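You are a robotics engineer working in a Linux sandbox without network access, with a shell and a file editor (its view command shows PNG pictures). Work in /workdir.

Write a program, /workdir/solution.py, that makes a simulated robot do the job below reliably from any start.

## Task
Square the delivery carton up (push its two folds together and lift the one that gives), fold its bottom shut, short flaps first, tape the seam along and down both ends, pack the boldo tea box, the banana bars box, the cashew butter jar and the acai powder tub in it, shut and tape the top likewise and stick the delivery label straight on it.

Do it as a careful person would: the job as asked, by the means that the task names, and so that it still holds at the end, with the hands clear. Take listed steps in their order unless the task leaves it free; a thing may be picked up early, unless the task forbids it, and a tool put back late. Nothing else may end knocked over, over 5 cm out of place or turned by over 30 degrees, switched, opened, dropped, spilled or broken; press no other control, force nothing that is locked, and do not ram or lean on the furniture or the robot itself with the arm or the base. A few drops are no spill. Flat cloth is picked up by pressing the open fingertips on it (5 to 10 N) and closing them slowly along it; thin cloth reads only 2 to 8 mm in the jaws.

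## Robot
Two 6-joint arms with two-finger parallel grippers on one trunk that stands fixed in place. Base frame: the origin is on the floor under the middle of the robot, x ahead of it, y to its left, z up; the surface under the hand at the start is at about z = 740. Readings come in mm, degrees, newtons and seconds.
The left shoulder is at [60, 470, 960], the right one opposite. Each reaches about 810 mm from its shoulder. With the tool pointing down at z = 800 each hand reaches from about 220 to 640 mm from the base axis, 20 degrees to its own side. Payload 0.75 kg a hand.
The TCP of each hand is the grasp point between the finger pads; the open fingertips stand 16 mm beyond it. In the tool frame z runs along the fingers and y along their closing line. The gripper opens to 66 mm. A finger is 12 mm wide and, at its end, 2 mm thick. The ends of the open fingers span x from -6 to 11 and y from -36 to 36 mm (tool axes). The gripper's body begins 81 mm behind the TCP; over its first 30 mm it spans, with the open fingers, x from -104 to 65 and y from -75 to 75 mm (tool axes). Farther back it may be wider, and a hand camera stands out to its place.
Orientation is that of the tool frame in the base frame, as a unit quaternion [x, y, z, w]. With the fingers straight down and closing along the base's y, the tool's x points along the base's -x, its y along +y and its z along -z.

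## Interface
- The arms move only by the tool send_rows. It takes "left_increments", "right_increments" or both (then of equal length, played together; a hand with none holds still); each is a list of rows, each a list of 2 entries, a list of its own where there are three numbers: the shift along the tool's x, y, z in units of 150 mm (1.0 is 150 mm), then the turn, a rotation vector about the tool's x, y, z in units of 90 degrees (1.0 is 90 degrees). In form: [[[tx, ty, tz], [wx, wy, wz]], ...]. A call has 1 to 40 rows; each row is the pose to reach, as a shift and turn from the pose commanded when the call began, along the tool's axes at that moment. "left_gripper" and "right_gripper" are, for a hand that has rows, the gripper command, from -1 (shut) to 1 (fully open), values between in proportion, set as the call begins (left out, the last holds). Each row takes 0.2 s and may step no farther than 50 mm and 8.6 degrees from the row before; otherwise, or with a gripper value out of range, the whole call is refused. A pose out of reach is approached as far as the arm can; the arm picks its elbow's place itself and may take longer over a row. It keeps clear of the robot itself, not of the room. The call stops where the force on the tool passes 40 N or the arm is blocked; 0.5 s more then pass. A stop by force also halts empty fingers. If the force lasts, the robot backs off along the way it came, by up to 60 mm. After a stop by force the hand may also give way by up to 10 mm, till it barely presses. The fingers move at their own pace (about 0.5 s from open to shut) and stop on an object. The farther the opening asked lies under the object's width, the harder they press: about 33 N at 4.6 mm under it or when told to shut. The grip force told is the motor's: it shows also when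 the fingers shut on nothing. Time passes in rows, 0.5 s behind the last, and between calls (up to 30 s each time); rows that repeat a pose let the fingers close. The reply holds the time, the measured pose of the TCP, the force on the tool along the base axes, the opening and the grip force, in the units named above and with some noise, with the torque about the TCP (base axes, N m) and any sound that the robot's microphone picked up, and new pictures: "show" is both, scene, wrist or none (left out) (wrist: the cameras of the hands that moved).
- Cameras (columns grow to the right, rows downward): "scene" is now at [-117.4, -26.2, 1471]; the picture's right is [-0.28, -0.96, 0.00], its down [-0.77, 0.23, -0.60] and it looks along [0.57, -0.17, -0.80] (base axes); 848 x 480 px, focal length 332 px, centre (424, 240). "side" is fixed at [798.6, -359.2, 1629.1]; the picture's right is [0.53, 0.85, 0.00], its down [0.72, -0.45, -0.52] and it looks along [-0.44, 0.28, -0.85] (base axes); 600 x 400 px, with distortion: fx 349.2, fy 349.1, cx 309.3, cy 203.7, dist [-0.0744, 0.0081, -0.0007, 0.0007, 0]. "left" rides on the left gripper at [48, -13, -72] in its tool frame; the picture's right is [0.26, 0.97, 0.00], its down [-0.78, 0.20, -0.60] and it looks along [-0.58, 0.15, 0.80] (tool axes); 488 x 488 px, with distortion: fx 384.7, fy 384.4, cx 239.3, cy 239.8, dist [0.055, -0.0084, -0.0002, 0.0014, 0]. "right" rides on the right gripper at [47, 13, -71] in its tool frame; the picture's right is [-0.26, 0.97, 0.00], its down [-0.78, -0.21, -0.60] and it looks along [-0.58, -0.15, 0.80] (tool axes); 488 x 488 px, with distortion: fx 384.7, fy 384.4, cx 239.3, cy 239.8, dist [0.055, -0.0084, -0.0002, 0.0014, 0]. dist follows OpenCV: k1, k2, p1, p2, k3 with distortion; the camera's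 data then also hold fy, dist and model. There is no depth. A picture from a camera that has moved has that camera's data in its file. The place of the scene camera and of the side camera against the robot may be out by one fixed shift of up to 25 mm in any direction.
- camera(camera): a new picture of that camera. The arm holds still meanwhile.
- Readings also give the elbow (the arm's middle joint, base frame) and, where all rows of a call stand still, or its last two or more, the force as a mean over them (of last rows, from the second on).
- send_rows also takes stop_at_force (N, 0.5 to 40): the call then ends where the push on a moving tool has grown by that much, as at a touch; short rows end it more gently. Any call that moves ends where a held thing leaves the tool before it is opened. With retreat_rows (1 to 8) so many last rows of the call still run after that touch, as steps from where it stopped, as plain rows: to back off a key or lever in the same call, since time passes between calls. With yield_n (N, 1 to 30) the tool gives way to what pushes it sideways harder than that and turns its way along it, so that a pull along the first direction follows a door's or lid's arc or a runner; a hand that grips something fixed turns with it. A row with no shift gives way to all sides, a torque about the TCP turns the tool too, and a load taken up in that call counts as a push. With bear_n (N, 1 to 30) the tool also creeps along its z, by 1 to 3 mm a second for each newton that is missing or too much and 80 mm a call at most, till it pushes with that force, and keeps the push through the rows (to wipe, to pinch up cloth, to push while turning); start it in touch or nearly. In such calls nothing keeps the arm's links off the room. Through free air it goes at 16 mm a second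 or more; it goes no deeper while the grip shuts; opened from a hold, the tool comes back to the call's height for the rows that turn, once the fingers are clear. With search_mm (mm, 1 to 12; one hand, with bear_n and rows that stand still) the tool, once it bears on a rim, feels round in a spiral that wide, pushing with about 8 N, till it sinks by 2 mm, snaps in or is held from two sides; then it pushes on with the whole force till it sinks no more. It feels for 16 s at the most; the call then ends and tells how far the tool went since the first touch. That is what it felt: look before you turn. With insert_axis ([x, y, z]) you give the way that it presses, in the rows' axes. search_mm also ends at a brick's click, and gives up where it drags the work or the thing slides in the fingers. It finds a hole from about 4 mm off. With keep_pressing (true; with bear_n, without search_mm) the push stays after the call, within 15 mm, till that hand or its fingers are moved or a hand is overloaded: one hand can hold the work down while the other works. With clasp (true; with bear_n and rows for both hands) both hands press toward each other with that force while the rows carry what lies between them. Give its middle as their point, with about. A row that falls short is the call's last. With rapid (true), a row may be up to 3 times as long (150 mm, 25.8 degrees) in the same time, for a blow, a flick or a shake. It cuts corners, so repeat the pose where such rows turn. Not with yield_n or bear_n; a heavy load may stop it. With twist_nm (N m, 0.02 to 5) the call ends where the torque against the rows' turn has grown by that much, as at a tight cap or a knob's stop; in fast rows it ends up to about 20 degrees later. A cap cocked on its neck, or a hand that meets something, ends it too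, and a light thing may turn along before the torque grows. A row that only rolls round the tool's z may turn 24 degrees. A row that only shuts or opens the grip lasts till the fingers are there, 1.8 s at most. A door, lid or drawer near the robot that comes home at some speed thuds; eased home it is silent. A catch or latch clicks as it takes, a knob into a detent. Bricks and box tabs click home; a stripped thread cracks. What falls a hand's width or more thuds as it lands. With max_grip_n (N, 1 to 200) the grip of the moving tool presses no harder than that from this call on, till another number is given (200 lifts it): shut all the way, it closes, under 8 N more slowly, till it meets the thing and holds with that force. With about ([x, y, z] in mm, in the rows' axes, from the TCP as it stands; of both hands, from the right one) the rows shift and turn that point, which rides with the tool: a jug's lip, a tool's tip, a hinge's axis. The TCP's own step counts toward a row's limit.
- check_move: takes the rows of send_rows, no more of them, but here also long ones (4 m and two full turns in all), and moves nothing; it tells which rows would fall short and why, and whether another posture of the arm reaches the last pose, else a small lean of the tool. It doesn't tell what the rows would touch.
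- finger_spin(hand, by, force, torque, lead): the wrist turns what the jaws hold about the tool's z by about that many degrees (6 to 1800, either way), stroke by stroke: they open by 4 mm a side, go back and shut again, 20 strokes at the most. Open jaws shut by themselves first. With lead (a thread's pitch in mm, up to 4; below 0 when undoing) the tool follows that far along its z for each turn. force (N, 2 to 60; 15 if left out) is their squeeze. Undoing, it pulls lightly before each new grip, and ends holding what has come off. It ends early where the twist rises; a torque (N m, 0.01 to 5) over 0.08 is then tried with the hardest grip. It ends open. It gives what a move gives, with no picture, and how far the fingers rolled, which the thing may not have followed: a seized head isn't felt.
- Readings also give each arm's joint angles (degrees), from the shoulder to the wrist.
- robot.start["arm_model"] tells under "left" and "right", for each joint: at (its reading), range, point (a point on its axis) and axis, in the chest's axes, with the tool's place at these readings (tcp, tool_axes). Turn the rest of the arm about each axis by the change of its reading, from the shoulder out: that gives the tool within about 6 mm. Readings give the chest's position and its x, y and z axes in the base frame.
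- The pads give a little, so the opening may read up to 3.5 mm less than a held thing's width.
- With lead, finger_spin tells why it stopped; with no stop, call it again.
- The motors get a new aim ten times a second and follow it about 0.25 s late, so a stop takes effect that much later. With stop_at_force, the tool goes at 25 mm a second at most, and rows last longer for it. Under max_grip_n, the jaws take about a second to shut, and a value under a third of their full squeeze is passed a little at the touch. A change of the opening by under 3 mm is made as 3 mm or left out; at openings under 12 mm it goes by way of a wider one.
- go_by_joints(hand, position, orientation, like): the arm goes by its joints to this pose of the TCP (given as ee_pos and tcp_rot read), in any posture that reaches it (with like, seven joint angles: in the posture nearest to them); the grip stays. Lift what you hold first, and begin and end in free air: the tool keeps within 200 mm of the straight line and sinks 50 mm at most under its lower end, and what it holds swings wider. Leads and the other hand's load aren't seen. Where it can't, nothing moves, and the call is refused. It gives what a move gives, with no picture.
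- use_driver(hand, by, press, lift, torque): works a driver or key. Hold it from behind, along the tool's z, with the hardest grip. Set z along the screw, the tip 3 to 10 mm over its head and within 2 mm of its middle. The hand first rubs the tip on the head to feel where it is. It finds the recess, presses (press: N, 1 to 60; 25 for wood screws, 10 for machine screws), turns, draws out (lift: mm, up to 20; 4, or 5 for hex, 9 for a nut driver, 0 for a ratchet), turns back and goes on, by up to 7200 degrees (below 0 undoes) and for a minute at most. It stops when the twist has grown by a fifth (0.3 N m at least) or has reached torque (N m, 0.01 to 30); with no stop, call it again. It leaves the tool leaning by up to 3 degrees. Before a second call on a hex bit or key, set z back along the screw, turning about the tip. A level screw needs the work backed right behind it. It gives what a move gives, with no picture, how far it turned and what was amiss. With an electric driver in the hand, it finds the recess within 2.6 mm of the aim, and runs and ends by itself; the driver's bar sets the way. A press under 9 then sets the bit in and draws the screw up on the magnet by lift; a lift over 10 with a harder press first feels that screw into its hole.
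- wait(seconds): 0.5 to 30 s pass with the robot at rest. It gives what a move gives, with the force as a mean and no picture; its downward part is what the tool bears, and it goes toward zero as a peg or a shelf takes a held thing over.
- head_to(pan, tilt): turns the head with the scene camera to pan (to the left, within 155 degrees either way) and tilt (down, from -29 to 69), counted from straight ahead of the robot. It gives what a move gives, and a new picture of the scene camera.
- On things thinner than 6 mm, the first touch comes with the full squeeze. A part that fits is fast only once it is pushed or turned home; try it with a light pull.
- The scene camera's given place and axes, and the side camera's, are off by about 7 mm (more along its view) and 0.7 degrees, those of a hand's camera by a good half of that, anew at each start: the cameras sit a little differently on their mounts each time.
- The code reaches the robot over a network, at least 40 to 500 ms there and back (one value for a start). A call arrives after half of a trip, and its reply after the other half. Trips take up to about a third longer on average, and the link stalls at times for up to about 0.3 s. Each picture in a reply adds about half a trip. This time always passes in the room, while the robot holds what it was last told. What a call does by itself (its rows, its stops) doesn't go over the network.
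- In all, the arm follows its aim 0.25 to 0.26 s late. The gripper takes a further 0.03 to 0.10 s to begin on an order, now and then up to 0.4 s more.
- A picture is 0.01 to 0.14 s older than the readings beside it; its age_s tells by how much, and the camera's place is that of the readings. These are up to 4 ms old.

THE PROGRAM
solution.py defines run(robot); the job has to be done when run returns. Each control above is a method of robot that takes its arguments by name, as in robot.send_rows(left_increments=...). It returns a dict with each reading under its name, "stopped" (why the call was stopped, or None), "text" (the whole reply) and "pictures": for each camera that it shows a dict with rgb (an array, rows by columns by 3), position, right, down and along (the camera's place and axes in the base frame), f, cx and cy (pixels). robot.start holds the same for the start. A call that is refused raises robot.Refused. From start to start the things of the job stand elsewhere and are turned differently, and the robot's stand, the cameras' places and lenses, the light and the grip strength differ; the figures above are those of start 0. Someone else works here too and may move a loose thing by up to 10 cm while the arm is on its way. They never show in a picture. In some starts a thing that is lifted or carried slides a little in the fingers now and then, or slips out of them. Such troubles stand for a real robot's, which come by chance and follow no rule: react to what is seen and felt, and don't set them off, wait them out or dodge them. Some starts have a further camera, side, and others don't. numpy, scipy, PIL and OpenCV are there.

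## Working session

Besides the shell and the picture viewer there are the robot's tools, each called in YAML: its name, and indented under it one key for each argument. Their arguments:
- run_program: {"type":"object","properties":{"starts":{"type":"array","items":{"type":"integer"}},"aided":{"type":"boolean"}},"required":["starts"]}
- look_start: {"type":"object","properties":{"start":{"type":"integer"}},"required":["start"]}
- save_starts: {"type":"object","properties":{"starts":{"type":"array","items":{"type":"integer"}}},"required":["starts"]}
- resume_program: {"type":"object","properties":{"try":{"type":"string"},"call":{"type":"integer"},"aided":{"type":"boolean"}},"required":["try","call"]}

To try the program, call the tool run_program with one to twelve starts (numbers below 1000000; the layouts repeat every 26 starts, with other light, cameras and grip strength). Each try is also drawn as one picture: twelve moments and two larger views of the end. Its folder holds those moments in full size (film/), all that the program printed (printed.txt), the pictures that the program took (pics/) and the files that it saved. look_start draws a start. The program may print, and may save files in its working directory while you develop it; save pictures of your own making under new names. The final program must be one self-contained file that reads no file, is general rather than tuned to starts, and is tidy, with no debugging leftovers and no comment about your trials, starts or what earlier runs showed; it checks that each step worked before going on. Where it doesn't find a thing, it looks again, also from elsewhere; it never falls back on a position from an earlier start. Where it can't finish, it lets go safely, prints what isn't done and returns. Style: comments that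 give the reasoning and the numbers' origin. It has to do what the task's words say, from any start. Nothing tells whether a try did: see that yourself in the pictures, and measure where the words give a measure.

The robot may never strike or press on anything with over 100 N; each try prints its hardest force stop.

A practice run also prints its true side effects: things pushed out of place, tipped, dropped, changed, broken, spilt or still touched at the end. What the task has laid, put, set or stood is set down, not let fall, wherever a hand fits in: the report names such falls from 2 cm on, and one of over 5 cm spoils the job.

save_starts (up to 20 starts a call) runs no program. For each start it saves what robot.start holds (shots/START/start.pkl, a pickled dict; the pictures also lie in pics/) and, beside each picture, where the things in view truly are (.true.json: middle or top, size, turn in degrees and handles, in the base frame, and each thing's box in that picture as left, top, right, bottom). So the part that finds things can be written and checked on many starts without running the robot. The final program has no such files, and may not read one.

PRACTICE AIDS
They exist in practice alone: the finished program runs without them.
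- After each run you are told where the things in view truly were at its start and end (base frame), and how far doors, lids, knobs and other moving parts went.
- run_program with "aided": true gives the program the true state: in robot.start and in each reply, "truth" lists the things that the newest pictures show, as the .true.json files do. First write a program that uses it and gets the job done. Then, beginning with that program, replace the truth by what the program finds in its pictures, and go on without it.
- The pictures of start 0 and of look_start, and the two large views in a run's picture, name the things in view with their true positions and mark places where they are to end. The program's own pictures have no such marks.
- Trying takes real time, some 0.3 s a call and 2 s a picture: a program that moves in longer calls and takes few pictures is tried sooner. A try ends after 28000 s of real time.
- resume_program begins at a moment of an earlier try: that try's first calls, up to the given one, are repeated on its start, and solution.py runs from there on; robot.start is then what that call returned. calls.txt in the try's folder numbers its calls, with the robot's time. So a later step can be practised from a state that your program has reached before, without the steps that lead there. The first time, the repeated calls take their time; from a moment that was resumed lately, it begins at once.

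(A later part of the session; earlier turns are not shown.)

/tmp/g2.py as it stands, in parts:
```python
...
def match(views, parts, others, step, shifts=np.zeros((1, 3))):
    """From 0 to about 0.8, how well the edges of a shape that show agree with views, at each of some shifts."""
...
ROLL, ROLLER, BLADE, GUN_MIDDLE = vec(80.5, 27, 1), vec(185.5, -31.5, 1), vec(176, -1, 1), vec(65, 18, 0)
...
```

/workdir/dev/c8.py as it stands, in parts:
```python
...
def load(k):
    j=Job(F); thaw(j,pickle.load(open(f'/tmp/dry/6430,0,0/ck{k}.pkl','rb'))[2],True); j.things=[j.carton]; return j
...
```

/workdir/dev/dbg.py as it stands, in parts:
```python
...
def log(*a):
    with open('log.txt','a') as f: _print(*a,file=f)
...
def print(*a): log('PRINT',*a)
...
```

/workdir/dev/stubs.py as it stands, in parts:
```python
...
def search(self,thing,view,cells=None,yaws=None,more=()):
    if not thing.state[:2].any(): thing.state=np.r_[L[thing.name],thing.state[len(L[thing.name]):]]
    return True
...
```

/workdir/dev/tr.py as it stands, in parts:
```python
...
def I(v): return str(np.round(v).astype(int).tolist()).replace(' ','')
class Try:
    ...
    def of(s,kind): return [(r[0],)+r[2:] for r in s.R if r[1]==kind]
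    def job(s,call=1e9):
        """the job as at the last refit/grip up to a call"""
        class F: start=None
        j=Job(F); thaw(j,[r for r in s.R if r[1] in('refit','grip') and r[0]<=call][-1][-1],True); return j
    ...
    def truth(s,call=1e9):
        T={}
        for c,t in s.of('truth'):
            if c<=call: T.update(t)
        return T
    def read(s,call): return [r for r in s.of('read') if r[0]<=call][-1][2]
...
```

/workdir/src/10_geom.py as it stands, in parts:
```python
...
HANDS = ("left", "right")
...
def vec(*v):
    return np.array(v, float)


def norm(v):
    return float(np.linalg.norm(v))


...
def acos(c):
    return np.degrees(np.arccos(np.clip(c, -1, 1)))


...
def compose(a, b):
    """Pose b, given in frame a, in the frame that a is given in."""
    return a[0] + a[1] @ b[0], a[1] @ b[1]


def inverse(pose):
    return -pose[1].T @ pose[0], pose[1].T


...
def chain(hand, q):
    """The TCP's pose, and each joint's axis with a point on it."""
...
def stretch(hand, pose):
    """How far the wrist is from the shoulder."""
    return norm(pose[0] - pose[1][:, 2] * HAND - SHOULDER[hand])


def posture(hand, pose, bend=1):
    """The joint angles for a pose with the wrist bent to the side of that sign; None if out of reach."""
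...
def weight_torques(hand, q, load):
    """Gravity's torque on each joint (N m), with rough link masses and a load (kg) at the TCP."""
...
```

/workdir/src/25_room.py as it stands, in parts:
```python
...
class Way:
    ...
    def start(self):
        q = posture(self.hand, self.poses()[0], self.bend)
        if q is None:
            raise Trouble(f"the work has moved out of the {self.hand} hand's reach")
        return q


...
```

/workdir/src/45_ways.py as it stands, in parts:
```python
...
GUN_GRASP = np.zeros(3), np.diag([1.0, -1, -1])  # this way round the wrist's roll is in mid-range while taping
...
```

```bash
cd /workdir && grep -B14 -A22 -m1 "held thing left" runs/088_start52/log.txt | cut -c1-170; grep -n "== 9" -A36 runs/088_start56/log.txt | head -50 | cut -c1-170
```

```text
  #316 t732 over L m[1,1,1] F[-1,-8,-6] o66 
  #319 t735 down L m[0,-3,1] F[1,5,5] o66 
  #321 t739 up L m[-1,0,0] F[-1,-6,-7] o48 
  #325 t746 down L m[1,-2,1] F[-3,8,4] o48 
  #327 t749 up L m[0,-2,0] F[4,-8,-7] o66 
    see boldo tea box [329] 0.69 [271,-114,739,84] d[0,-1,0,-1]
    chose R ['down', 'up'] [0] gap 19 [58,18,109,9,41,-32]
    chose R ['down', 'up'] [0] gap 19 [58,18,109,9,41,-32]
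    chose R ['down', 'up'] [0] gap 19 [58,18,109,9,41,-32]
    see boldo tea box [331, 332] 0.52 [271,-114,739,84] d[0,0,0,0]
  #333 t762 over R m[0,1,0] F[0,1,1] o66 
  #334 t764 down R m[-1,1,2] F[2,-1,4] o66 
  #336 t768 up R m[0,1,-1] F[1,0,-8] o48 
    chose R ['near', 'down'] [0] gap 11 [22,6,96,27,74,-47]
  ! 337 send_rows ['heard: thud', 'stopped in row 7 (right hand): the held thing left the tool; the commanded pose is now the measured one'] stopped in row 7 (right hand)
  EXC <run_path>.Trouble: a move was stopped: stopped in row 7 (right hand): the held thing left the tool; the commanded pose is now the measured one < lose_track:362 < p
  RECOVER
    chose R ['down', 'up'] [0] gap 18 [58,20,110,9,38,-33]
  #340 t777 down R m[-1,-1,1] F[1,2,4] o0 
  #342 t780 up R m[-2,-1,4] F[0,0,-6] o66 
    see leaflet [344] 0.56 [634,-261,735,4] d[1,1,0,-1]
    see label feeder [344] 0.54 [557,100,737,3] d[1,0,0,0]
    see cashew butter jar [344] 0.59 [386,222,738,0] d[1,1,0,0]
    see carton [344] 0.52 [425,-276,842,-27,0,0,0,0,90] d[-1,1,0,0,0,0,0,0,0]
    see banana bars box [344] 0.59 [452,351,737,8] d[0,0,0,0]
    see acai powder tub [344] 0.54 [334,332,736,24] d[0,0,0,0]
    see tape gun [344] 0.63 [436,-616,765,14,0] d[4,-1,0,0,0]
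    see boldo tea box [344] 0.01 [270,-115,739,83] NO
    see carton [344] 0.53 [424,-276,842,-27,-1,0,-1,0,90] d[0,0,0,0,0,0,0,0,0]
    see tape gun [344] 0.71 [439,-616,765,14,0] d[3,1,0,0,0]
    see boldo tea box [344] 0.01 [270,-115,739,83] NO
    chose L [] [0] gap 68 [10,13,67,25,119,8]
    see boldo tea box [348] -0.02 [270,-115,739,83] NO
    chose L [] [0] gap 64 [24,21,58,40,111,19]
    see boldo tea box [351] 0.03 [270,-115,739,83] NO
    chose R [] [0] gap 68 [9,13,67,25,119,9]
    see boldo tea box [354] 0.01 [270,-115,739,83] NO
429:== 9 pack the acai powder tub #513 t1032 real 2377
430-    chose L ['down', 'up'] [4] gap 44 [26,20,116,-108,-38,67]
431-    chose R ['down', 'up'] [2] gap 12 [62,5,127,-20,28,41]
432-    chose R ['down', 'up'] [2] gap 12 [62,5,127,-20,28,41]
433-    chose R ['down', 'up'] [2] gap 12 [62,5,127,-20,28,41]
434-    chose R ['down', 'up'] [6] gap 17 [65,13,116,-29,47,90]
435-    chose R ['down', 'up'] [6] gap 17 [65,13,116,-29,47,90]
436-    chose R ['down', 'up'] [6] gap 17 [65,13,116,-29,47,90]
437-    chose R ['down', 'up'] [2] gap 12 [63,8,124,-19,29,40]
438-    chose R ['down', 'up'] [2] gap 12 [63,8,124,-19,29,40]
439-    chose R ['down', 'up'] [2] gap 12 [63,8,124,-19,29,40]
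440-    chose R ['down', 'up'] [4] gap 18 [64,12,118,-27,38,68]
441-    chose L ['down', 'up'] [1] gap 21 [64,47,73,-130,-29,110]
442-    see acai powder tub [517, 518] 0.50 [414,162,739,0] d[0,0,0,0]
443-  #519 t1042 over L m[0,1,-1] F[-4,2,2] o66 
444-  #520 t1043 down L m[1,2,-1] F[-2,2,4] o66 
445-  #522 t1048 up L m[1,1,0] F[5,-3,-7] o47 
446-  #526 t1053 down L m[0,0,0] F[-2,4,4] o47 
447-  #528 t1056 up L m[-2,-1,1] F[1,-1,-7] o66 
448-    see acai powder tub [530] 0.64 [267,-154,739,-15] d[-3,-4,0,0]
449-    chose R ['down', 'up'] [8] gap 9 [69,16,111,-26,58,112]
450-    chose R ['down', 'up'] [8] gap 9 [69,16,111,-26,58,112]
451-    chose R ['down', 'up'] [8] gap 9 [69,16,111,-26,58,112]
452-    see acai powder tub [533, 534] 0.46 [267,-154,739,-15] d[0,0,0,0]
453-  #535 t1068 over R m[-1,-1,-2] F[-1,0,3] o64 
454-  #538 t1071 down R m[1,1,1] F[0,2,4] o64 
455-  ! 540 send_rows ['stopped in row 3 (right hand): the held thing left the tool; the commanded pose is now the measured one'] stopped in row 3 (right hand): the held 
456-  EXC <run_path>.Trouble: a move was stopped: stopped in row 3 (right hand): the held thing left the tool; the commanded pose is now the measured one < lose_track:362
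457-  RECOVER
458-    see label feeder [543] 0.53 [605,98,738,18] d[0,0,0,0]
459-    see leaflet [543] 0.57 [663,-285,736,8] d[0,0,0,0]
460-    see carton [543] 0.49 [425,-278,843,-26,2,1,-2,0,90] d[0,0,0,0,2,1,-2,0,0]
461-    see tape gun [543] 0.71 [361,-632,766,11,0] d[0,0,0,0,0]
462-    see acai powder tub [543] 0.01 [268,-152,739,-15] NO
463-    see carton [543] 0.49 [425,-278,843,-26,2,1,-2,-1,90] d[0,0,0,0,0,0,0,0,0]
464-    see tape gun [543] 0.71 [361,-632,766,11,0] d[0,0,0,0,0]
465-    see acai powder tub [543] 0.01 [268,-152,739,-15] NO
--
474:== 9 pack the acai powder tub #557 t1117 real 2506
475-    chose R ['down', 'up'] [2] gap 11 [62,5,128,-20,28,41]
476-    chose R ['down', 'up'] [2] gap 11 [62,5,128,-20,28,41]
477-    chose R ['down', 'up'] [2] gap 11 [62,5,128,-20,28,41]
478-    chose R ['down', 'up'] [2] gap 11 [62,5,128,-20,28,41]
479-    see acai powder tub [560, 561] -0.01 [268,-152,739,-15] NO
480-  EXC <run_path>.Trouble: the acai powder tub does not show < confirm:1700 < reach:1740 < take:1747 < pack:2399 < go:2621
481-  RECOVER
482-    see label feeder [563] 0.54 [605,98,738,18] d[0,0,0,0]
483-    see leaflet [563] 0.57 [663,-285,736,8] d[0,0,0,0]
484-    see carton [563] 0.49 [425,-278,843,-26,2,1,-2,0,90] d[0,0,0,0,2,1,-2,0,0]
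485-    see tape gun [563] 0.71 [361,-632,766,11,0] d[0,0,0,0,0]
```

```bash
cd /workdir && cat src/35_fit.py; sed -n 1,75p src/30_sight.py
```

```text
# ------------------------------------------------- finding shapes in pictures
def edge_marks(parts, eye, step):
    """Marks on the edges that face an eye: each one's part, and its place and direction in that part's axes."""
    marks = []
    for index, part in enumerate(parts):
        e, half = (eye - part.middle) @ part.axes, part.half
        if part.round:
            a = np.linspace(0, 360, max(12, int(6.3 * half[0] / step)), endpoint=False)
            out = np.c_[cos(a), sin(a), 0 * a]
            for end in (-1, 1):
                keep = out[(out @ e > half[0]) | (end * e[2] > half[2])]
                marks.append((index, keep * half[0] + end * half[2] * Z, keep @ rot_z(90)))
                side = rot_z(atan2(e[1], e[0]) + end * acos(half[0] / norm(e[:2]))) @ X * half[0]
                marks.append((index, side + np.outer(spread(half[2], step), Z), Z))
            continue
        for a, sb, sc in itertools.product(range(3), (-1, 1), (-1, 1)):
            b, c = (a + 1) % 3, (a + 2) % 3
            faces = int(sb * e[b] > half[b]) + int(sc * e[c] > half[c])
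            # On a board the inner edge lies too near the outline to be told from it.
            if half[a] > 3 and (faces == 1 or faces == 2 and min(half[b], half[c]) > 3):
                along = spread(half[a], step)
                at = np.empty((len(along), 3))
                at[:, a], at[:, b], at[:, c] = along, sb * half[b], sc * half[c]
                marks.append((index, at, np.eye(3)[a]))
    return (np.concatenate([np.full(len(at), index) for index, at, _ in marks]), np.vstack([m[1] for m in marks]),
            np.vstack([np.broadcast_to(way, at.shape) for _, at, way in marks]))


def spread(half, step):
    count = max(1, int(2 * half / step))
    return (2 * np.arange(count) + 1 - count) * half / count


def trace(parts, index, at):
    middle, axes, _ = stacked(parts)
    return middle[index] + np.einsum("nij,nj->ni", axes[index], at)


def normals(view, points, ahead):
    way = view.project(ahead) - view.project(points)
    return way[..., ::-1] * (1, -1) / (np.linalg.norm(way, axis=-1, keepdims=True) + 1e-9)


def seen_marks(view, parts, others, step):
    index, at, way = edge_marks(parts, view.eye, step)
    points = trace(parts, index, at)
    seen = view.shows(points, parts + others)
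    return index[seen], at[seen], points[seen], normals(view, points, trace(parts, index, at + way))[seen]


def match(views, parts, others, step, shifts=np.zeros((1, 3))):
    """From 0 to about 0.8, how well the edges of a shape that show agree with views, at each of some shifts."""
    score, count = np.zeros(len(shifts)), 6
    for view in views:
        _, _, points, n = seen_marks(view, parts, others, step)
        wanted = np.c_[n[:, 0] ** 2 - n[:, 1] ** 2, 2 * n[:, 0] * n[:, 1]]
        score += (look_up(view.grain, view.project(points + shifts[:, None])) * wanted).sum((1, 2))
        count += len(points)
    return score / count


def paint(view, parts, shifts=np.zeros((1, 3))):
    """How much of a shape has its colours in a view, at each of some shifts; what an arm hides counts half."""
    scores = []
    for part in parts:
        if part.colour:
            spots = np.array([(0.75 * cos(a), 0.75 * sin(a), 1) for a in range(20, 360, 45)])
            points = part.middle + (spots * part.half * (1 if part.round else (1.15, 1.15, 1))) @ part.axes.T
            points = points + shifts[:, None]
            scores.append(np.where(view.shows(points), view.likeness(points, part.colour), 0.3).mean(1))
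    return np.mean(scores, 0) if scores else np.full(len(shifts), 0.3)


def snap(view, pixels, n, reach):
    """How far along each normal the best edge within reach (pixels) lies, and how plain it is."""
    t = np.linspace(-1.3, 1.3, 41)
    at = np.float32(pixels[:, None] + (n * reach[:, None])[:, None] * t[:, None])
    slope = np.linalg.norm(np.gradient(cv2.remap(view.contrast, at, None, cv2.INTER_CUBIC), axis=1), axis=2)
    slope = slope / (reach * (t[1] - t[0]))[:, None]
    peaks = np.pad((slope[:, 1:-1] >= slope[:, :-2]) & (slope[:, 1:-1] > slope[:, 2:]), ((0, 0), (1, 1)))
    plain = peaks * slope / (slope + 6)
    best = (plain * np.exp(-1.2 * t * t)).argmax(1)
    return t[best] * reach, plain[np.arange(len(best)), best]


def fit(shape, state, doubt, views, others, step, reaches=(9, 6, 4)):
    """The state, within its doubt, at which a shape's edges lie on those in the views."""
    steps = np.diag(doubt)[np.flatnonzero(doubt)]
    x = np.zeros(len(steps))
    for reach in reaches:
        parts = shape(state + x @ steps)
        nudged = [shape(state + x @ steps + 0.01 * one) for one in steps]
        rows = []
        for view in views:
            index, at, points, n = seen_marks(view, parts, others, step)
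            if len(points):
                pixels, mm = view.project(points), (points - view.eye) @ view.axes[:, 2] / view.focal[0]
                off, plain = snap(view, pixels, n, reach / mm)
                slopes = [((view.project(trace(moved, index, at)) - pixels) * n).sum(1) * mm * 100 for moved in nudged]
                rows.append(np.column_stack([off * mm, plain, *slopes]))
        if not rows:
            break
        rows = np.vstack(rows)
        off, plain, J, dx = rows[:, 0], rows[:, 1], rows[:, 2:], np.zeros(len(x))
        for scale in (reach, reach / 2, reach / 3, reach / 3):
            weights = plain / (1 + ((off - J @ dx) / scale) ** 2) ** 2 / 6
            dx = np.linalg.solve(J.T * weights @ J + np.eye(len(x)), J.T @ (weights * off) - x)
        x = x + dx
    return state + x @ steps


def sweep(shape, state, view, others, step, cells, yaws):
    """The few likeliest of the states with these places (x, y) and yaws, best first."""
    tried = []
    for yaw in yaws:
        parts = shape(np.r_[0, 0, state[2], yaw, state[4:]])
        colour = paint(view, parts, cells @ np.eye(2, 3))
        left = np.argsort(-colour)[:300 if np.ptp(colour) else None]
        for _ in range(6):  # what shows of the edges is much the same within 150 mm
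            if len(left) and colour[left[0]] > 0.5 * colour.max():
                home = cells[left[0]]
                near = np.abs(cells[left] - home).max(1) < 150 + 50 * (len(left) > 300)
                group, left = left[near], left[~near]
                there = placed(parts, (np.r_[home, 0], np.eye(3)))
                score = 0.5 * colour[group] + match([view], there, others, step, (cells[group] - home) @ np.eye(2, 3))
                tried.append((score.max(), np.r_[cells[group[score.argmax()]], state[2], yaw, state[4:]]))
    best = []
    for _, state in sorted(tried, key=lambda one: -one[0]):
        if len(best) < 4 and all(np.abs(state - other).max() > 20 for other in best):
            best.append(state)
    return best


def cells_round(middle, half, step):
    return np.stack(np.meshgrid(*(m + spread(h, step) for m, h in zip(middle, np.broadcast_to(half, 2)))), -1).reshape(-1, 2)


# --------------------------------------------------------------- calibration
# What is unknown at a start, with its likely size: for each arm the six joints'
# zeros, and for each camera its shift and turn along its own axes.
DOUBT = {"left": vec(1, 1, 1, 2, 2, 2, 3, 3, 6, 0.5, 0.5, 0.5), "scene": vec(*[1] * 6, 15, 15, 18, 0.7, 0.7, 0.7)}
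DOUBT["right"] = DOUBT["left"]
# Postures that look at the table's far middle, picked from many so that the zeros come out surest.
TOUR = {"left": [(27, 29, 66, 64, 66, 26), (27, 19, 73, 32, 87, 3), (56, 45, 61, -38, 47, 7),
                 (74, 50, 60, -83, 70, -112), (93, -25, 146, -54, 73, 28), (92, -35, 150, -106, 51, -97),
                 (3, -40, 140, -97, -64, -139), (5, 0, 148, -79, -76, 147), (74, 42, 65, 104, -61, 47),
                 (77, 43, 67, 132, -65, -125)],
        "right": [(-29, -25, 141, 59, 86, -41), (-40, -23, 146, 72, 97, -21), (35, 18, 77, 41, 46, 93),
                  (55, 47, 58, -52, 93, 10), (64, 36, 63, -59, 74, -77), (100, -17, 133, -93, 76, -80),
                  (93, -17, 156, -60, 83, 47), (-18, 10, 113, -121, -83, 133), (83, -43, 157, 72, -53, 70),
                  (60, 42, 63, 140, -67, -79)]}

# The tones of things less the table's, measured in pictures under many lights.
COLOURS = {"white": (0, -0.03, 0), "card": (-0.62, 0.55, 0.06), "green": (-0.5, -0.06, 0.4),
           "yellow": (-0.25, 0.85, 0.2), "brown": (-1, 1.03, -0.04), "purple": (-0.48, -0.18, -0.5),
           "orange": (-0.45, 1.1, 0.2), "black": (-1.7, -0.08, -0.02), "print": (-0.63, 0.71, 0.04)}


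class View:
    """A picture and its camera, whose given place is corrected by the calibration."""

    def __init__(self, name, picture, joints, openings=None):
        self.name, self.rgb, self.joints, self.openings = name, picture["rgb"], joints, openings
        axes = np.column_stack([picture[axis] for axis in ("right", "down", "along")])
        self.given = vec(*picture["position"]), Rotation.from_matrix(axes).as_matrix()
        self.eye, self.axes = self.given
        self.focal = vec(picture["f"], picture.get("fy", picture["f"]))
        self.centre = vec(picture["cx"], picture["cy"]) - 0.5  # counted from the first pixel's middle
        self.dist = vec(*picture.get("dist", np.zeros(5)))
        self.arms = np.full(self.rgb.shape[:2], np.inf, np.float32)  # how far off an arm is, where one shows
        self.white = np.zeros(3)

    def correct(self, errors):
        zero, shift, tilt = np.split(errors[self.name], (6, 9))
        self.eye, self.axes = self.given[0] + self.given[1] @ shift, self.given[1] @ turn(tilt)
        if self.name in HANDS:
            q = self.joints[self.name]
            (p0, R0), (p, R) = forward(self.name, q), forward(self.name, q + zero)
            self.eye, self.axes = p + R @ R0.T @ (self.eye - p0), R @ R0.T @ self.axes
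        return self

    def project(self, points):
        d = (points - self.eye) @ self.axes
        x, y = np.moveaxis(np.clip(d[..., :2] / np.maximum(d[..., 2:], 1), -1.6, 1.6), -1, 0)
        k1, k2, p1, p2, k3 = self.dist
        r = x * x + y * y
        s = 1 + r * (k1 + r * (k2 + r * k3)) + 2 * (p1 * y + p2 * x)
        return np.stack([x * s + p2 * r, y * s + p1 * r], -1) * self.focal + self.centre

    def rays(self, pixels):
        xy = cv2.undistortPoints(((pixels - self.centre) / self.focal)[:, None], np.eye(3), self.dist)[:, 0]
        rays = np.c_[xy, np.ones(len(xy))] @ self.axes.T
        return rays / np.linalg.norm(rays, axis=1, keepdims=True)

    def cover(self, spheres):
        """Mark what an arm hides."""
        middles, radii = spheres[:, :3], spheres[:, 3]
        depth = (middles - self.eye) @ self.axes[:, 2]
        far = np.linalg.norm(middles - self.eye, axis=1)
        for k in np.argsort(-far):
            if depth[k] > 0.45 * far[k]:
                size = (1.15 * radii[k] + 2) * self.focal[0] * far[k] / depth[k] ** 2
                cv2.circle(self.arms, self.project(middles[k]).astype(int).tolist(), int(size + 2), far[k], -1)

    def shows(self, points, parts=()):
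        """Which points are in the picture, and neither behind an arm nor behind one of the parts."""
        seen = look_up(self.arms, self.project(points)) > np.linalg.norm(points - self.eye, axis=-1) + 15
        if parts:
            middle, axes, half = stacked(parts)
            half[[part.round for part in parts], :2] *= 0.7  # the box inside a cylinder
            start = (self.eye - middle[:, None]) @ axes
            ray = (points - self.eye) @ axes + 1e-9
```

```bash
cd /workdir/dev && cat two.py | head -30; python3 two.py 52:344 56:534,543; cat > c10.py <<'EOF'
# all slips: where, how high, how it ended
from tr import *
import re
for d in sorted(glob.glob('/workdir/runs/08[1-9]_start*')):
    L=open(d+'/log.txt').read().split('\n')
    for i,l in enumerate(L):
        if l.startswith('  EXC') and 'held thing left' in l:
            c=int(re.match(r'  ! (\d+)',L[i-1])[1]); h=re.search(r'row (\d+) \((\w+) hand',l); t=Try(d); r=t.read(c)[h[2]]
            j=t.job(c+12); st=[x for x in L[:i] if x.startswith('==')][-1][:30]; last=[x for x in L[:i] if 'see ' in x and any(w in x for w in('tea','banana','jar','tub','gun'))][-1].split(' [')[0][8:]
            T=t.truth(c+12); k=[k for k in T if last in k]
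            print(d[-11:],st,'|',last,h[1],h[2],I(r['pose'][0]),'tilt',int(acos(-r['pose'][1][2,2])),[w.split(':')[0] for w in l.split(' < ')[3:]][-4:],k and (I(T[k[0]]['centre']),T[k[0]].get('tilt')))
EOF
python3 c10.py
```

```text
"""two.py try:call,call .. : whole pictures with the things' edges drawn"""
from tr import *
ims=[]; S=int(os.environ.get('S',400))
for a in sys.argv[1:]:
  n,cs=a.split(':'); T=Try(n if '_' in n else int(n))
  for c in map(int,cs.split(',')):
    j=T.job(c+1); v=T.view(c,j); im=np.ascontiguousarray(v.rgb[:,:,::-1])
    t=next(t for t in [j.carton,j.gun,j.feeder,*j.berths] if os.environ.get('T','carton') in t.name)
    if v.name=='scene':
        m=v.project(t.state[:3]); k=S/float(os.environ.get('B',200))
        im=cv2.warpAffine(im,np.array([[k,0,S/2-k*m[0]],[0,k,S/2-k*m[1]]]),(S,S),flags=cv2.INTER_CUBIC)
    else: im=cv2.resize(im[::-1,::-1],(S,S))
    cv2.putText(im,f'{n}:{c}',(4,16),0,.6,(255,0,255),2); ims.append(im)
show(ims,int(os.environ.get('N',4)))
/081_start8 == 9 pack the acai powder tub  | acai powder tub 3 left [314,264,844] tilt 44 ['bring', 'fetch', 'pack', 'go'] ('[300,287,777]', 0)
/082_start8 == 1 square the carton up #53  | cashew butter jar 5 left [478,124,907] tilt 51 ['make_room', 'drag', 'square', 'go'] ('[437,120,773]', 0)
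083_start15 == 1 square the carton up #53  | banana bars box 3 left [445,-8,820] tilt 30 ['make_room', 'drag', 'square', 'go'] ('[445,-16,761]', 0)Traceback (most recent call last):
  File "/workdir/dev/c10.py", line 5, in <module>
    L=open(d+'/log.txt').read().split('\n')
      ~~~~^^^^^^^^^^^^^^
FileNotFoundError: [Errno 2] No such file or directory: '/workdir/runs/084_start9/log.txt'
```

View /workdir/v/a.png

```text
The path /workdir/v/a.png does not exist. Please provide a valid path.
```

```bash
cd /workdir/dev && sed -i "s#runs/08\[1-9\]_start#runs/08[5-9]_start#" c10.py && python3 c10.py; grep -h "pose\[0\]" /dev/null; B=330 S=480 python3 two.py 52:344 56:534,543
```

```text
085_start18 == 6 pack the boldo tea box #3 | boldo tea box 3 right [269,-149,842] tilt 12 ['do', 'take', 'pack', 'go'] ('[238,-148,770]', 0)
085_start18 == 7 pack the banana bars box  | banana bars box 3 right [274,-113,830] tilt 8 ['do', 'take', 'pack', 'go'] ('[241,-129,761]', 0)
085_start18 == 8 pack the cashew butter ja | cashew butter jar 3 left [465,263,836] tilt 45 ['shift', 'bring', 'pack', 'go'] ('[464,252,773]', 0)
085_start22 == 7 pack the banana bars box  | banana bars box 3 right [595,-535,896] tilt 23 ['travel', 'reach', 'pack', 'go'] ('[559,-569,761]', 0)
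085_start22 == 11 tape the top #712 t1174  | tape gun 29 right [609,-677,1207] tilt 73 ['travel', 'tape', 'go'] ('[327,-748,871]', 72)
/085_start5 == 7 pack the banana bars box  | banana bars box 3 right [317,-91,825] tilt 9 ['do', 'take', 'pack', 'go'] ('[320,-111,761]', 0)
087_start38 == 8 pack the cashew butter ja | cashew butter jar 7 right [292,-147,1023] tilt 20 ['travel', 'reach', 'pack', 'go'] ('[300,-128,773]', 0)
087_start45 == 4 tape the bottom #170 t367 | tape gun 5 right [491,-567,795] tilt 63 ['set_down', 'put_gun_back', 'tape', 'go'] ('[543,-472,769]', 0)
088_start52 == 6 pack the boldo tea box #2 | boldo tea box 7 right [318,-54,1088] tilt 43 ['travel', 'reach', 'pack', 'go'] ('[237,-3,765]', 90)
088_start56 == 7 pack the banana bars box  | banana bars box 8 left [275,-70,819] tilt 44 ['shift', 'bring', 'pack', 'go'] ('[292,-83,761]', 0)
088_start56 == 9 pack the acai powder tub  | acai powder tub 3 right [263,-150,854] tilt 21 ['do', 'take', 'pack', 'go'] ('[310,-101,766]', 90)
```

View /workdir/v/a.png

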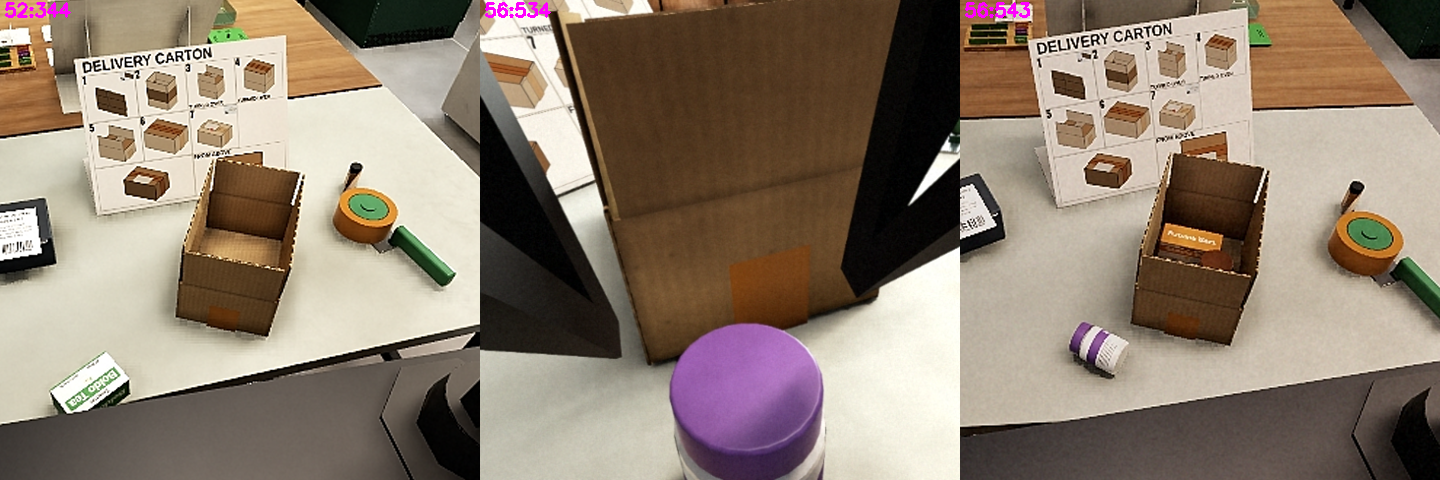

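```bash
cd /workdir && for s in 55 61; do grep -B7 -A24 -m1 "passed its limit" runs/088_start$s/log.txt | sed 's/the force on the tool passed its limit at 40 N (the readings are from after the stop); the commanded pose is now the measured one//g' | cut -c1-230; echo; done; cd dev; python3 - <<'EOF'
from tr import *
import re
for s in (55,61):
    t=Try(s)
    for l in open(t.d+'/log.txt'):
        if l.startswith('  ! ') and 'passed its' in l:
            c=int(l.split()[1]); r=t.read(c)['right']; q=posture('right',r['pose'],r['q'][4]); print(s,c,I(r['pose'][0]),I(r['pose'][1][:,2]*100),int(stretch('right',r['pose'])),q is not None and I(q),'goal',I(r['q']),I(r['F']),r['M'],r['o'])
EOF
```

```text
    chose R ['down', 'up'] [4] gap 32 [-15,22,102,0,56,160]
    chose R ['down', 'up'] [4] gap 32 [-15,22,102,0,56,160]
    see tape gun [226, 227] 0.58 [463,-582,771,0,0] d[0,-1,0,0,0]
  #228 t522 over R m[3,-1,1] F[6,-1,-3] o45 
  #231 t525 down R m[-1,1,-2] F[2,-1,4] o45 
  #233 t532 up R m[-3,1,-1] F[13,-11,-11] o22 
    chose R ['behind', 'stick'] [0] gap 61 [4,19,88,-80,-61,74]
  ! 236 send_rows ['stops so far: 1, the hardest at 40 N', 'stopped in row 4 (right hand): '] stopped in row 4 (right hand): 
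  EXC <run_path>.Trouble: a move was stopped: stopped in row 4 (right hand):  < lose_track:362 < play:392 < travel:711 < travel:2655 < tape:2336 < go:2621
  RECOVER
  ! 237 send_rows ['stops so far: 1, the hardest at 40 N'] None
    chose R ['down', 'up'] [4] gap 32 [-39,53,66,42,108,132]
  ! 238 send_rows ['stops so far: 1, the hardest at 40 N'] None
  ! 239 go_by_joints ['stops so far: 1, the hardest at 40 N'] None
  ! 240 send_rows ['stops so far: 2, the hardest at 40 N', 'stopped in row 10 (right hand): '] stopped in row 10 (right hand): 
  EXC <run_path>.Trouble: a move was stopped: stopped in row 10 (right hand):  < lose_track:362 < play:392 < travel:711 < travel:2655 < set_down:1766 < put_gun_back:2254 < recover:2467 < recover:2608
  RECOVER
    chose R ['down', 'up'] [4] gap 32 [-39,53,66,42,108,132]
  ! 241 send_rows ['stops so far: 2, the hardest at 40 N'] None
  ! 242 send_rows ['stops so far: 2, the hardest at 40 N'] None
  ! 243 send_rows ['stops so far: 2, the hardest at 40 N'] None
  #243 t556 down R m[8,0,3] F[10,-4,-8] o22 
  ! 244 send_rows ['stops so far: 2, the hardest at 40 N'] None
  ! 245 send_rows ['stops so far: 2, the hardest at 40 N'] None
  #245 t560 up R m[4,0,7] F[-1,0,-6] o45 
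  ! 246 send_rows ['stops so far: 2, the hardest at 40 N'] None
    see leaflet [247] 0.52 [621,-209,742,2] d[-3,1,0,0]
    see label feeder [247] 0.54 [582,123,743,19] d[-1,0,0,0]
    see cashew butter jar [247] 0.62 [313,178,741,0] d[-2,-2,0,0]
    see acai powder tub [247] 0.55 [396,173,742,0] d[-1,-1,0,0]
    see carton [247] 0.59 [424,-172,919,-27,88,51,89,53,0] d[0,2,0,-1,0,-1,1,1,0]
    see boldo tea box [247] 0.62 [428,346,742,8] d[0,0,0,0]

    chose R ['down', 'up'] [0] gap 36 [-10,27,95,0,58,154]
    chose R ['down', 'up'] [0] gap 36 [-10,27,95,0,58,154]
    see tape gun [225, 226] 0.63 [496,-551,767,16,0] d[0,-1,0,0,0]
  #227 t461 over R m[1,2,-2] F[-7,3,1] o45 
  #230 t464 down R m[-2,1,-2] F[1,0,3] o45 
  #232 t471 up R m[-2,-1,1] F[1,-1,-11] o22 
    chose R ['behind', 'stick'] [0] gap 59 [10,23,83,-80,-58,75]
  ! 233 send_rows ['stops so far: 1, the hardest at 40 N', 'stopped in row 14 (right hand): '] stopped in row 14 (right hand): 
  EXC <run_path>.Trouble: a move was stopped: stopped in row 14 (right hand):  < lose_track:362 < play:392 < travel:708 < travel:2655 < tape:2336 < go:2621
  RECOVER
  ! 234 send_rows ['stops so far: 1, the hardest at 40 N'] None
  ! 235 send_rows ['stops so far: 2, the hardest at 40 N', 'stopped in row 2 (right hand): '] stopped in row 2 (right hand): 
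  ! 236 send_rows ['stops so far: 3, the hardest at 40 N', 'stopped in row 4 (right hand): '] stopped in row 4 (right hand): 
  ! 237 send_rows ['stops so far: 4, the hardest at 40 N', 'stopped in row 4 (right hand): '] stopped in row 4 (right hand): 
  ! 238 send_rows ['stops so far: 5, the hardest at 40 N', 'stopped in row 3 (right hand): '] stopped in row 3 (right hand): 
    chose R ['down', 'up'] [0] gap 36 [-35,55,71,41,115,124]
  ! 239 send_rows ['stops so far: 6, the hardest at 40 N', 'stopped in row 4 (right hand): '] stopped in row 4 (right hand): 
  EXC <run_path>.Trouble: a move was stopped: stopped in row 4 (right hand):  < lose_track:362 < play:392 < travel:711 < travel:2655 < set_down:1766 < put_gun_back:2254 < recover:2467 < recover:2608
  RECOVER
    chose R ['down', 'up'] [0] gap 36 [-35,55,71,41,115,124]
  ! 240 send_rows ['stops so far: 6, the hardest at 40 N'] None
  ! 241 send_rows ['stops so far: 6, the hardest at 40 N'] None
  ! 242 send_rows ['stops so far: 6, the hardest at 40 N'] None
  #242 t493 down R m[5,-3,6] F[-9,5,-1] o22 
  ! 243 send_rows ['stops so far: 6, the hardest at 40 N'] None
  ! 244 send_rows ['stops so far: 6, the hardest at 40 N'] None
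  #244 t495 up R m[5,-2,9] F[2,0,-7] o45 
  ! 245 send_rows ['stops so far: 6, the hardest at 40 N'] None
    see leaflet [246] 0.55 [725,-150,739,-6] d[-1,1,0,0]
    see label feeder [246] 0.55 [712,141,739,1] d[0,0,0,0]
    see boldo tea box [246] 0.58 [408,312,738,-39] d[0,0,0,-1]
    see banana bars box [246] 0.66 [446,163,739,0] d[1,0,0,1]

55 236 [690,-824,964] [75,-59,-29] 538 [-26,45,66,72,-12,111] goal [4,19,88,-80,-61,74] [-1,1,-1] [0.07, 0.1, 0.08] 22.0
55 240 [662,-629,919] [70,63,-35] 543 [-32,50,64,77,67,119] goal [-39,53,66,42,108,132] [-3,1,0] [-0.03, 0.29, 0.27] 22.0
61 233 [672,-607,846] [70,62,-36] 540 [-29,57,65,81,63,95] goal [-12,12,81,5,10,87] [-11,7,0] [-0.29, 0.24, -0.14] 21.8
61 235 [669,-602,844] [69,63,-36] 539 [-29,57,65,81,64,98] goal [-29,53,65,80,63,98] [-10,5,1] [0.19, 0.14, 0.22] 21.8
61 236 [670,-605,844] [69,62,-37] 540 [-29,57,65,80,63,99] goal [-29,48,65,77,64,104] [-3,2,-1] [-0.11, 0.18, -0.03] 21.8
61 237 [667,-603,844] [68,63,-38] 539 [-29,56,65,79,64,100] goal [-29,48,65,77,64,104] [-7,3,-1] [0.11, 0.1, -0.04] 21.8
61 238 [667,-604,847] [68,63,-37] 539 [-29,56,66,80,64,99] goal [-29,53,65,80,63,98] [-7,4,0] [-0.05, 0.1, -0.27] 21.8
61 239 [662,-603,845] [66,64,-38] 537 [-29,56,66,78,64,102] goal [-35,55,71,41,115,124] [-8,3,0] [0.01, 0.21, 0.28] 21.8
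61 609 [724,-692,970] [83,-48,-29] 519 [-14,40,73,68,-16,116] goal [7,25,93,-71,-60,60] [-2,1,0] [-0.25, 0.07, -0.19] 21.6
61 612 [717,-721,972] [81,-49,-32] 523 [-17,40,72,78,-13,102] goal [-20,34,70,88,-10,91] [2,-1,-1] [0.05, 0.14, 0.08] 21.6
```

```bash
cd /workdir/dev; cat > c11.py <<'EOF'
from tr import *
def phantom(hand,q,load,signs=None):
    (p,R),axes,pts=chain(hand,q); W=weight_torques(hand,q,load)
    J=np.cross(axes[:3],pts[3]-pts[:3])/1000
    t=vec(.1,.41+.21*abs(W[1]),.34+.22*abs(W[2]))
    return [int(norm(np.linalg.solve(J,-vec(1,a,b)*t+vec(0,.1*W[1],0)))) for a in(-1,1) for b in(-1,1)]
if __name__=='__main__':
  for q in ([-26,45,66,72,-12,111],[-32,50,64,77,67,119],[-29,57,65,81,63,95],[-14,40,73,68,-16,116],[-17,40,72,78,-13,102],[-14,35,80,68,-16,116],[-14,25,90,68,-16,116],[10,23,83,-80,-58,75],[0,0,90,80,60,0],[0,0,70,80,60,0]):
    print(q,phantom('right',vec(*q),.35),phantom('right',vec(*q),0))
  for d in sorted(glob.glob('/workdir/runs/08[578]_start*')):
    t=Try(d); R=[(r[0],r[2]['right']) for r in t.of('read') if 20<r[2]['right']['o']<25 and r[2]['right']['q'] is not None]
    ups=[int(l.split()[0][1:]) for l in open(d+'/log.txt') if (' up R' in l or ' behind R' in l) and 'o22' in l]
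    P=[(max(phantom('right',r['q'],.35)),I(r['q'][1:3])) for c,r in R]
    print(d[-11:],max(P),[(int(norm(r['F'])),max(phantom('right',r['q'],.35))) for c,r in R if c in ups or c+1 in ups and '085' in d][:4])
EOF
python3 c11.py
```

```text
[-26, 45, 66, 72, -12, 111] [8, 27, 18, 6] [6, 22, 14, 4]
[-32, 50, 64, 77, 67, 119] [8, 25, 16, 5] [7, 21, 14, 4]
[-29, 57, 65, 81, 63, 95] [8, 25, 16, 4] [7, 21, 13, 3]
[-14, 40, 73, 68, -16, 116] [8, 24, 16, 5] [6, 19, 12, 4]
[-17, 40, 72, 78, -13, 102] [8, 24, 16, 6] [6, 19, 13, 4]
[-14, 35, 80, 68, -16, 116] [7, 21, 14, 5] [6, 17, 11, 4]
[-14, 25, 90, 68, -16, 116] [7, 18, 12, 5] [6, 15, 10, 4]
[10, 23, 83, -80, -58, 75] [6, 19, 13, 5] [5, 15, 10, 4]
[0, 0, 90, 80, 60, 0] [5, 15, 11, 5] [4, 12, 9, 4]
[0, 0, 70, 80, 60, 0] [5, 19, 14, 6] [4, 15, 11, 5]
085_start16 (23, '[9,68]') [(11, 19), (1, 17), (11, 19), (2, 16)]
085_start17 (24, '[26,72]') [(10, 14), (1, 18), (10, 14), (2, 16)]
085_start18 (22, '[24,78]') [(10, 14), (1, 17), (10, 15), (1, 16)]
/085_start2 (32, '[58,52]') [(19, 20), (0, 17), (20, 20), (1, 16)]
085_start21 (26, '[32,66]') [(17, 21), (2, 17), (11, 19), (1, 16)]
085_start22 (24, '[15,68]') [(11, 16), (1, 17), (11, 16)]
085_start23 (24, '[24,72]') [(11, 18), (0, 17), (13, 19), (0, 16)]
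085_start24 (29, '[56,55]') [(12, 20), (0, 18), (11, 20), (2, 16)]
085_start25 (24, '[17,68]') [(20, 20), (2, 18), (19, 21), (0, 16)]
085_start35 (27, '[24,62]') [(12, 18), (10, 19), (1, 17)]
085_start41 (25, '[29,68]') [(10, 15), (1, 17), (10, 17), (1, 16)]
/085_start5 (21, '[53,67]') [(21, 21), (1, 17)]
087_start26 (21, '[58,64]') [(9, 21), (0, 17), (19, 19), (2, 16)]
087_start27 (24, '[26,71]') [(11, 13), (2, 17), (11, 13), (2, 16)]
087_start29 (22, '[24,77]') [(19, 21), (1, 18)]
087_start30 (27, '[28,64]') [(10, 19), (1, 17), (11, 19), (2, 16)]
087_start32 (21, '[12,75]') [(10, 16), (1, 17), (10, 16), (1, 16)]
087_start33 (23, '[27,75]') [(20, 21), (1, 17), (10, 18), (2, 16)]
087_start34 (25, '[31,70]') [(21, 21), (1, 17), (11, 19), (1, 16)]
087_start36 (24, '[32,68]') [(16, 20), (0, 22), (10, 20), (1, 19)]
087_start38 (24, '[28,72]') [(20, 20), (0, 17), (11, 18), (1, 16)]
087_start39 (26, '[27,65]') [(10, 18), (1, 17), (11, 19), (2, 16)]
087_start45 (23, '[24,75]') [(12, 21), (1, 17)]
087_start46 (27, '[26,64]') [(11, 21), (0, 22), (18, 19), (0, 20)]
088_start52 (25, '[21,67]') [(10, 21), (0, 16)]
088_start55 (28, '[49,64]') [(19, 21), (10, 22), (1, 16), (19, 20)]
088_start56 (30, '[28,51]') [(10, 20), (9, 30), (11, 19), (1, 16)]
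088_start57 (28, '[31,62]') [(16, 21), (1, 18), (12, 19), (0, 18)]
088_start59 (24, '[23,70]') [(20, 20), (1, 16), (20, 21), (1, 16)]
088_start61 (26, '[41,67]') [(11, 19), (11, 20), (1, 17), (10, 20)]
088_start62 (25, '[24,67]') [(11, 18), (12, 20), (1, 19), (9, 21)]
088_start63 (22, '[58,64]') [(10, 22)]
088_start66 (25, '[52,64]') [(10, 22), (0, 18), (19, 19), (2, 18)]
088_start71 (27, '[41,67]') [(10, 20)]
088_start72 (23, '[20,72]') [(11, 21), (1, 19), (18, 19), (0, 18)]
088_start74 (25, '[20,65]') [(10, 16), (0, 17), (11, 16), (0, 16)]
```

```bash
cd /workdir/dev; sed -n '/^23[2-9]\|^240/p' ../runs/088_start61/calls.txt | cut -c1-200; python3 - <<'EOF'
from tr import *
t=Try(61)
for c in range(231,242):
    r=t.read(c)['right']; p,R=r['pose']; G=compose((p,R),inverse(GUN_GRASP)); q=posture('right',r['pose'],r['q'][4])
    print(c,I(p),'roller',I(G[0]+G[1]@ROLLER),'roll',I(G[0]+G[1]@ROLL),I(r['F']),r['M'],q,r['q'])
j=t.job(233); print(j.leaflet.state, j.table.state)
EOF
grep -n "^[A-Z_]* *=\|range" ../src/10_geom.py | tail -8; python3 -c "
import pickle;s=pickle.load(open('/workdir/shots/9/start.pkl','rb'));print([(j['range']) for j in s['arm_model']['right']['joints']] if 'joints' in s['arm_model']['right'] else s['arm_model']['right'])"
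```

```text
232 471.0 s send_rows
233 475.6 s send_rows
234 477.4 s send_rows
235 478.6 s send_rows
236 479.9 s send_rows
237 481.2 s send_rows
238 482.5 s send_rows
239 484.1 s send_rows
240 487.0 s send_rows
231 [493,-551,765] roller [680,-532,765] roll [564,-503,766] [1,-1,3] [-0.08, 0.16, -0.03] [-10.6  35.4  97.7   0.2  47.1 153.8] [-10.5  35.4  97.2   0.   47.4 153.2]
232 [432,-594,851] roller [613,-554,817] roll [508,-565,875] [1,-1,-11] [-0.37, 0.22, -0.03] [-35.7  54.4  70.8  40.4 115.7 125.5] [-35.5  54.6  70.7  40.7 115.6 124. ]
233 [672,-607,846] roller [791,-666,980] roll [706,-602,924] [-11,7,0] [-0.29, 0.24, -0.14] [-28.9  56.7  64.9  81.1  62.8  95.2] [-11.7  11.9  80.7   5.   10.   86.8]
234 [672,-605,846] roller [791,-664,980] roll [706,-600,924] [-7,4,0] [-0.3, 0.25, -0.16] [-28.7  56.7  65.   81.2  62.9  95.1] [-28.9  56.8  64.8  81.1  62.9  95.1]
235 [669,-602,844] roller [792,-666,972] roll [705,-600,921] [-10,5,1] [0.19, 0.14, 0.22] [-28.8  56.7  65.3  80.6  63.8  97.7] [-28.9  53.3  65.5  79.7  63.4  98.2]
236 [670,-605,844] roller [794,-668,971] roll [707,-602,920] [-3,2,-1] [-0.11, 0.18, -0.03] [-28.8  56.6  64.9  79.6  63.1  98.6] [-28.9  48.2  65.   77.   64.5 104.3]
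237 [667,-603,844] roller [794,-668,966] roll [706,-601,919] [-7,3,-1] [0.11, 0.1, -0.04] [-28.8  56.3  65.3  79.1  63.6 100.3] [-28.9  48.2  65.   77.   64.5 104.3]
238 [667,-604,847] roller [792,-667,973] roll [705,-601,923] [-7,4,0] [-0.05, 0.1, -0.27] [-28.9  56.   65.6  79.5  63.5  98.9] [-28.9  53.3  65.5  79.7  63.4  98.2]
239 [662,-603,845] roller [792,-669,963] roll [702,-602,919] [-8,3,0] [0.01, 0.21, 0.28] [-29.1  55.6  66.2  78.2  64.4 102.1] [-35.4  54.5  70.9  40.7 115.5 124. ]
240 [438,-594,857] roller [620,-556,830] roll [513,-565,883] [11,-9,-12] [-0.16, 0.1, -0.22] [-35.6  53.4  70.7  41.3 114.7 124.6] [-35.4  54.5  70.9  40.7 115.5 124. ]
241 [433,-590,850] roller [614,-547,819] roll [508,-560,875] [0,1,0] [-0.21, 0.16, -0.21] [-35.3  54.6  70.8  40.5 115.6 123.9] [-35.4  54.5  70.9  40.7 115.5 124. ]
[ 726.  -150.9  738.6   -5.4] [1014.3 -179.8  740.    -3.7  730.2]
178:# Link lengths and ranges as robot.start["arm_model"] gives them, without the
180:SHOULDER = {"left": vec(60, 470, 960), "right": vec(60, -470, 960)}
181:SENSE = {"left": vec(-1, 1, 1, -1, 1, -1), "right": np.ones(6)}
183:LOWEST = vec(-175, -104, 2, -175, -105, -175) + 3
184:HIGHEST = vec(175, 70, 178, 175, 126, 175) - 3
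185:BENT = 8.0       # rows fall short where the wrist is straighter than this
186:STRETCH = 580.0  # shoulder to wrist at most; nearer the straight arm's 606, friction reads as 40 N
187:TIP = 16.0       # the fingertips' stand beyond the TCP
{'at': [41.56, 10.74, 0.0, 82.26, 0.01, 87.72, 41.29], 'range': [[-175.0, 175.0], [-104.0, 70.0], [0.0, 0.0], [2.0, 178.0], [-175.0, 175.0], [-105.0, 126.0], [-175.0, 175.0]], 'point': [[60.0, -470.0, -48.0], [60.0, -470.0, 0.0], [60.0, -470.0, 0.0], [145.6, -394.1, 283.6], [295.1, -261.6, 273.2], [369.8, -195.3, 268.0], [368.8, -196.2, 163.2]], 'axis': [[0.0, 0.0, 1.0], [-0.6634, 0.7482, 0.0], [0.0, 0.0, 0.0], [-0.6634, 0.7482, 0.0], [0.7472, 0.6625, -0.0523], [-0.6634, 0.7482, 0.0001], [-0.0095, -0.0083, -0.9999]], 'slides': [False, False, False, False, False, False, False], 'tcp': [368.0, -197.0, 68.2], 'tool_axes': [[-1.0, -0.0039, 0.0087], [-0.004, 1.0, -0.0082], [-0.0087, -0.0083, -0.9999]]}
```

```bash
cd /workdir/dev; python3 - <<'EOF'
from tr import *
for q in ([-26,45,66,72,-12,111],[-32,50,64,77,67,119],[-29,57,65,81,63,95],[-14,40,73,68,-16,116],[-17,40,72,78,-13,102],[-35,55,71,41,115,124],[10,23,83,-80,-58,75]):
    print(q,weight_torques('right',vec(*q),.35)[1:3])
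for d in sorted(glob.glob('/workdir/runs/08[578]_start*'))[::2]:
    t=Try(d); R=t.of('read'); o=[]
    for h in HANDS:
      for gun in (0,1)[:1+(h=='right')]:
        W=[(round(abs(weight_torques(h,a[2][h]['q'],.35*gun)[1]),1),a[0]) for a,b in zip(R,R[1:]) if a[2][h]['q'] is not None and (20.5<a[2][h]['o']<24.5)==gun and b[2][h]['q'][1]<a[2][h]['q'][1]-2]
        o.append(max(W))
    print(d[-11:],[(float(a),b) for a,b in o])
EOF
grep -h "joints allow" ../runs/088_start61/printed.txt | head -3; python3 -c "
import pickle;s=pickle.load(open('/workdir/shots/9/start.pkl','rb'));print(s['text'])"
```

```text
[-26, 45, 66, 72, -12, 111] [12.1  5.8]
[-32, 50, 64, 77, 67, 119] [11.4  4.8]
[-29, 57, 65, 81, 63, 95] [11.5  4.5]
[-14, 40, 73, 68, -16, 116] [11.6  5.7]
[-17, 40, 72, 78, -13, 102] [11.6  5.8]
[-35, 55, 71, 41, 115, 124] [9.8 2.9]
[10, 23, 83, -80, -58, 75] [9.7 5.4]
085_start16 [(10.0, 356), (9.1, 767), (9.8, 726)]
085_start18 [(10.0, 389), (9.0, 908), (10.5, 260)]
085_start21 [(10.0, 361), (9.0, 766), (11.3, 667)]
085_start23 [(10.0, 806), (9.0, 856), (9.8, 337)]
085_start25 [(10.0, 712), (9.0, 760), (10.2, 660)]
085_start41 [(10.0, 366), (9.0, 786), (11.0, 280)]
087_start26 [(10.3, 84), (9.0, 637), (10.7, 231)]
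087_start29 [(10.0, 320), (9.0, 49), (10.2, 255)]
087_start32 [(10.2, 296), (9.0, 49), (9.8, 567)]
087_start34 [(10.0, 572), (9.0, 614), (11.2, 227)]
087_start38 [(10.0, 289), (9.0, 49), (10.1, 613)]
087_start45 [(10.0, 255), (9.2, 232), (10.2, 229)]
088_start52 [(10.3, 84), (9.0, 49), (10.0, 270)]
088_start56 [(10.0, 373), (9.0, 49), (11.4, 288)]
088_start59 [(10.0, 616), (9.0, 49), (10.1, 622)]
088_start62 [(10.2, 636), (9.2, 644), (10.4, 611)]
088_start66 [(10.2, 572), (9.3, 136), (10.4, 547)]
088_start72 [(10.2, 567), (9.1, 97), (10.3, 543)]
time_s: 0.0
left_ee_pos: [261.6, 124.4, 1073.3]
left_tcp_rot: [0.002, 1.0, 0.007, -0.003]
left_ft_force: [0.5, -0.7, 0.8]
left_moment: [0.01, 0.02, 0.04]
left_opening: 66.1
left_gripper_force: 0.1
left_joint angles: [59.8, 8.8, 0.0, 76.4, 0.0, 95.8, 59.5]
left_elbow: [112.9, 380.1, 1246.9]
right_ee_pos: [367.9, -197.1, 1028.3]
right_tcp_rot: [-0.002, 1.0, -0.004, -0.004]
right_ft_force: [-0.4, 0.0, 0.4]
right_moment: [-0.03, 0.02, 0.02]
right_opening: 66.1
right_gripper_force: 0.1
right_joint angles: [41.6, 10.7, 0.0, 82.3, 0.0, 87.7, 41.3]
right_elbow: [144.9, -393.9, 1243.9]
chest position: [0.2, -0.2, 960.1]
chest axes: [[1.0, -0.0003, 0.0], [0.0003, 1.0, 0.0], [0.0, 0.0, 1.0]]
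head pan, tilt: [-1.8, 41.4]
```

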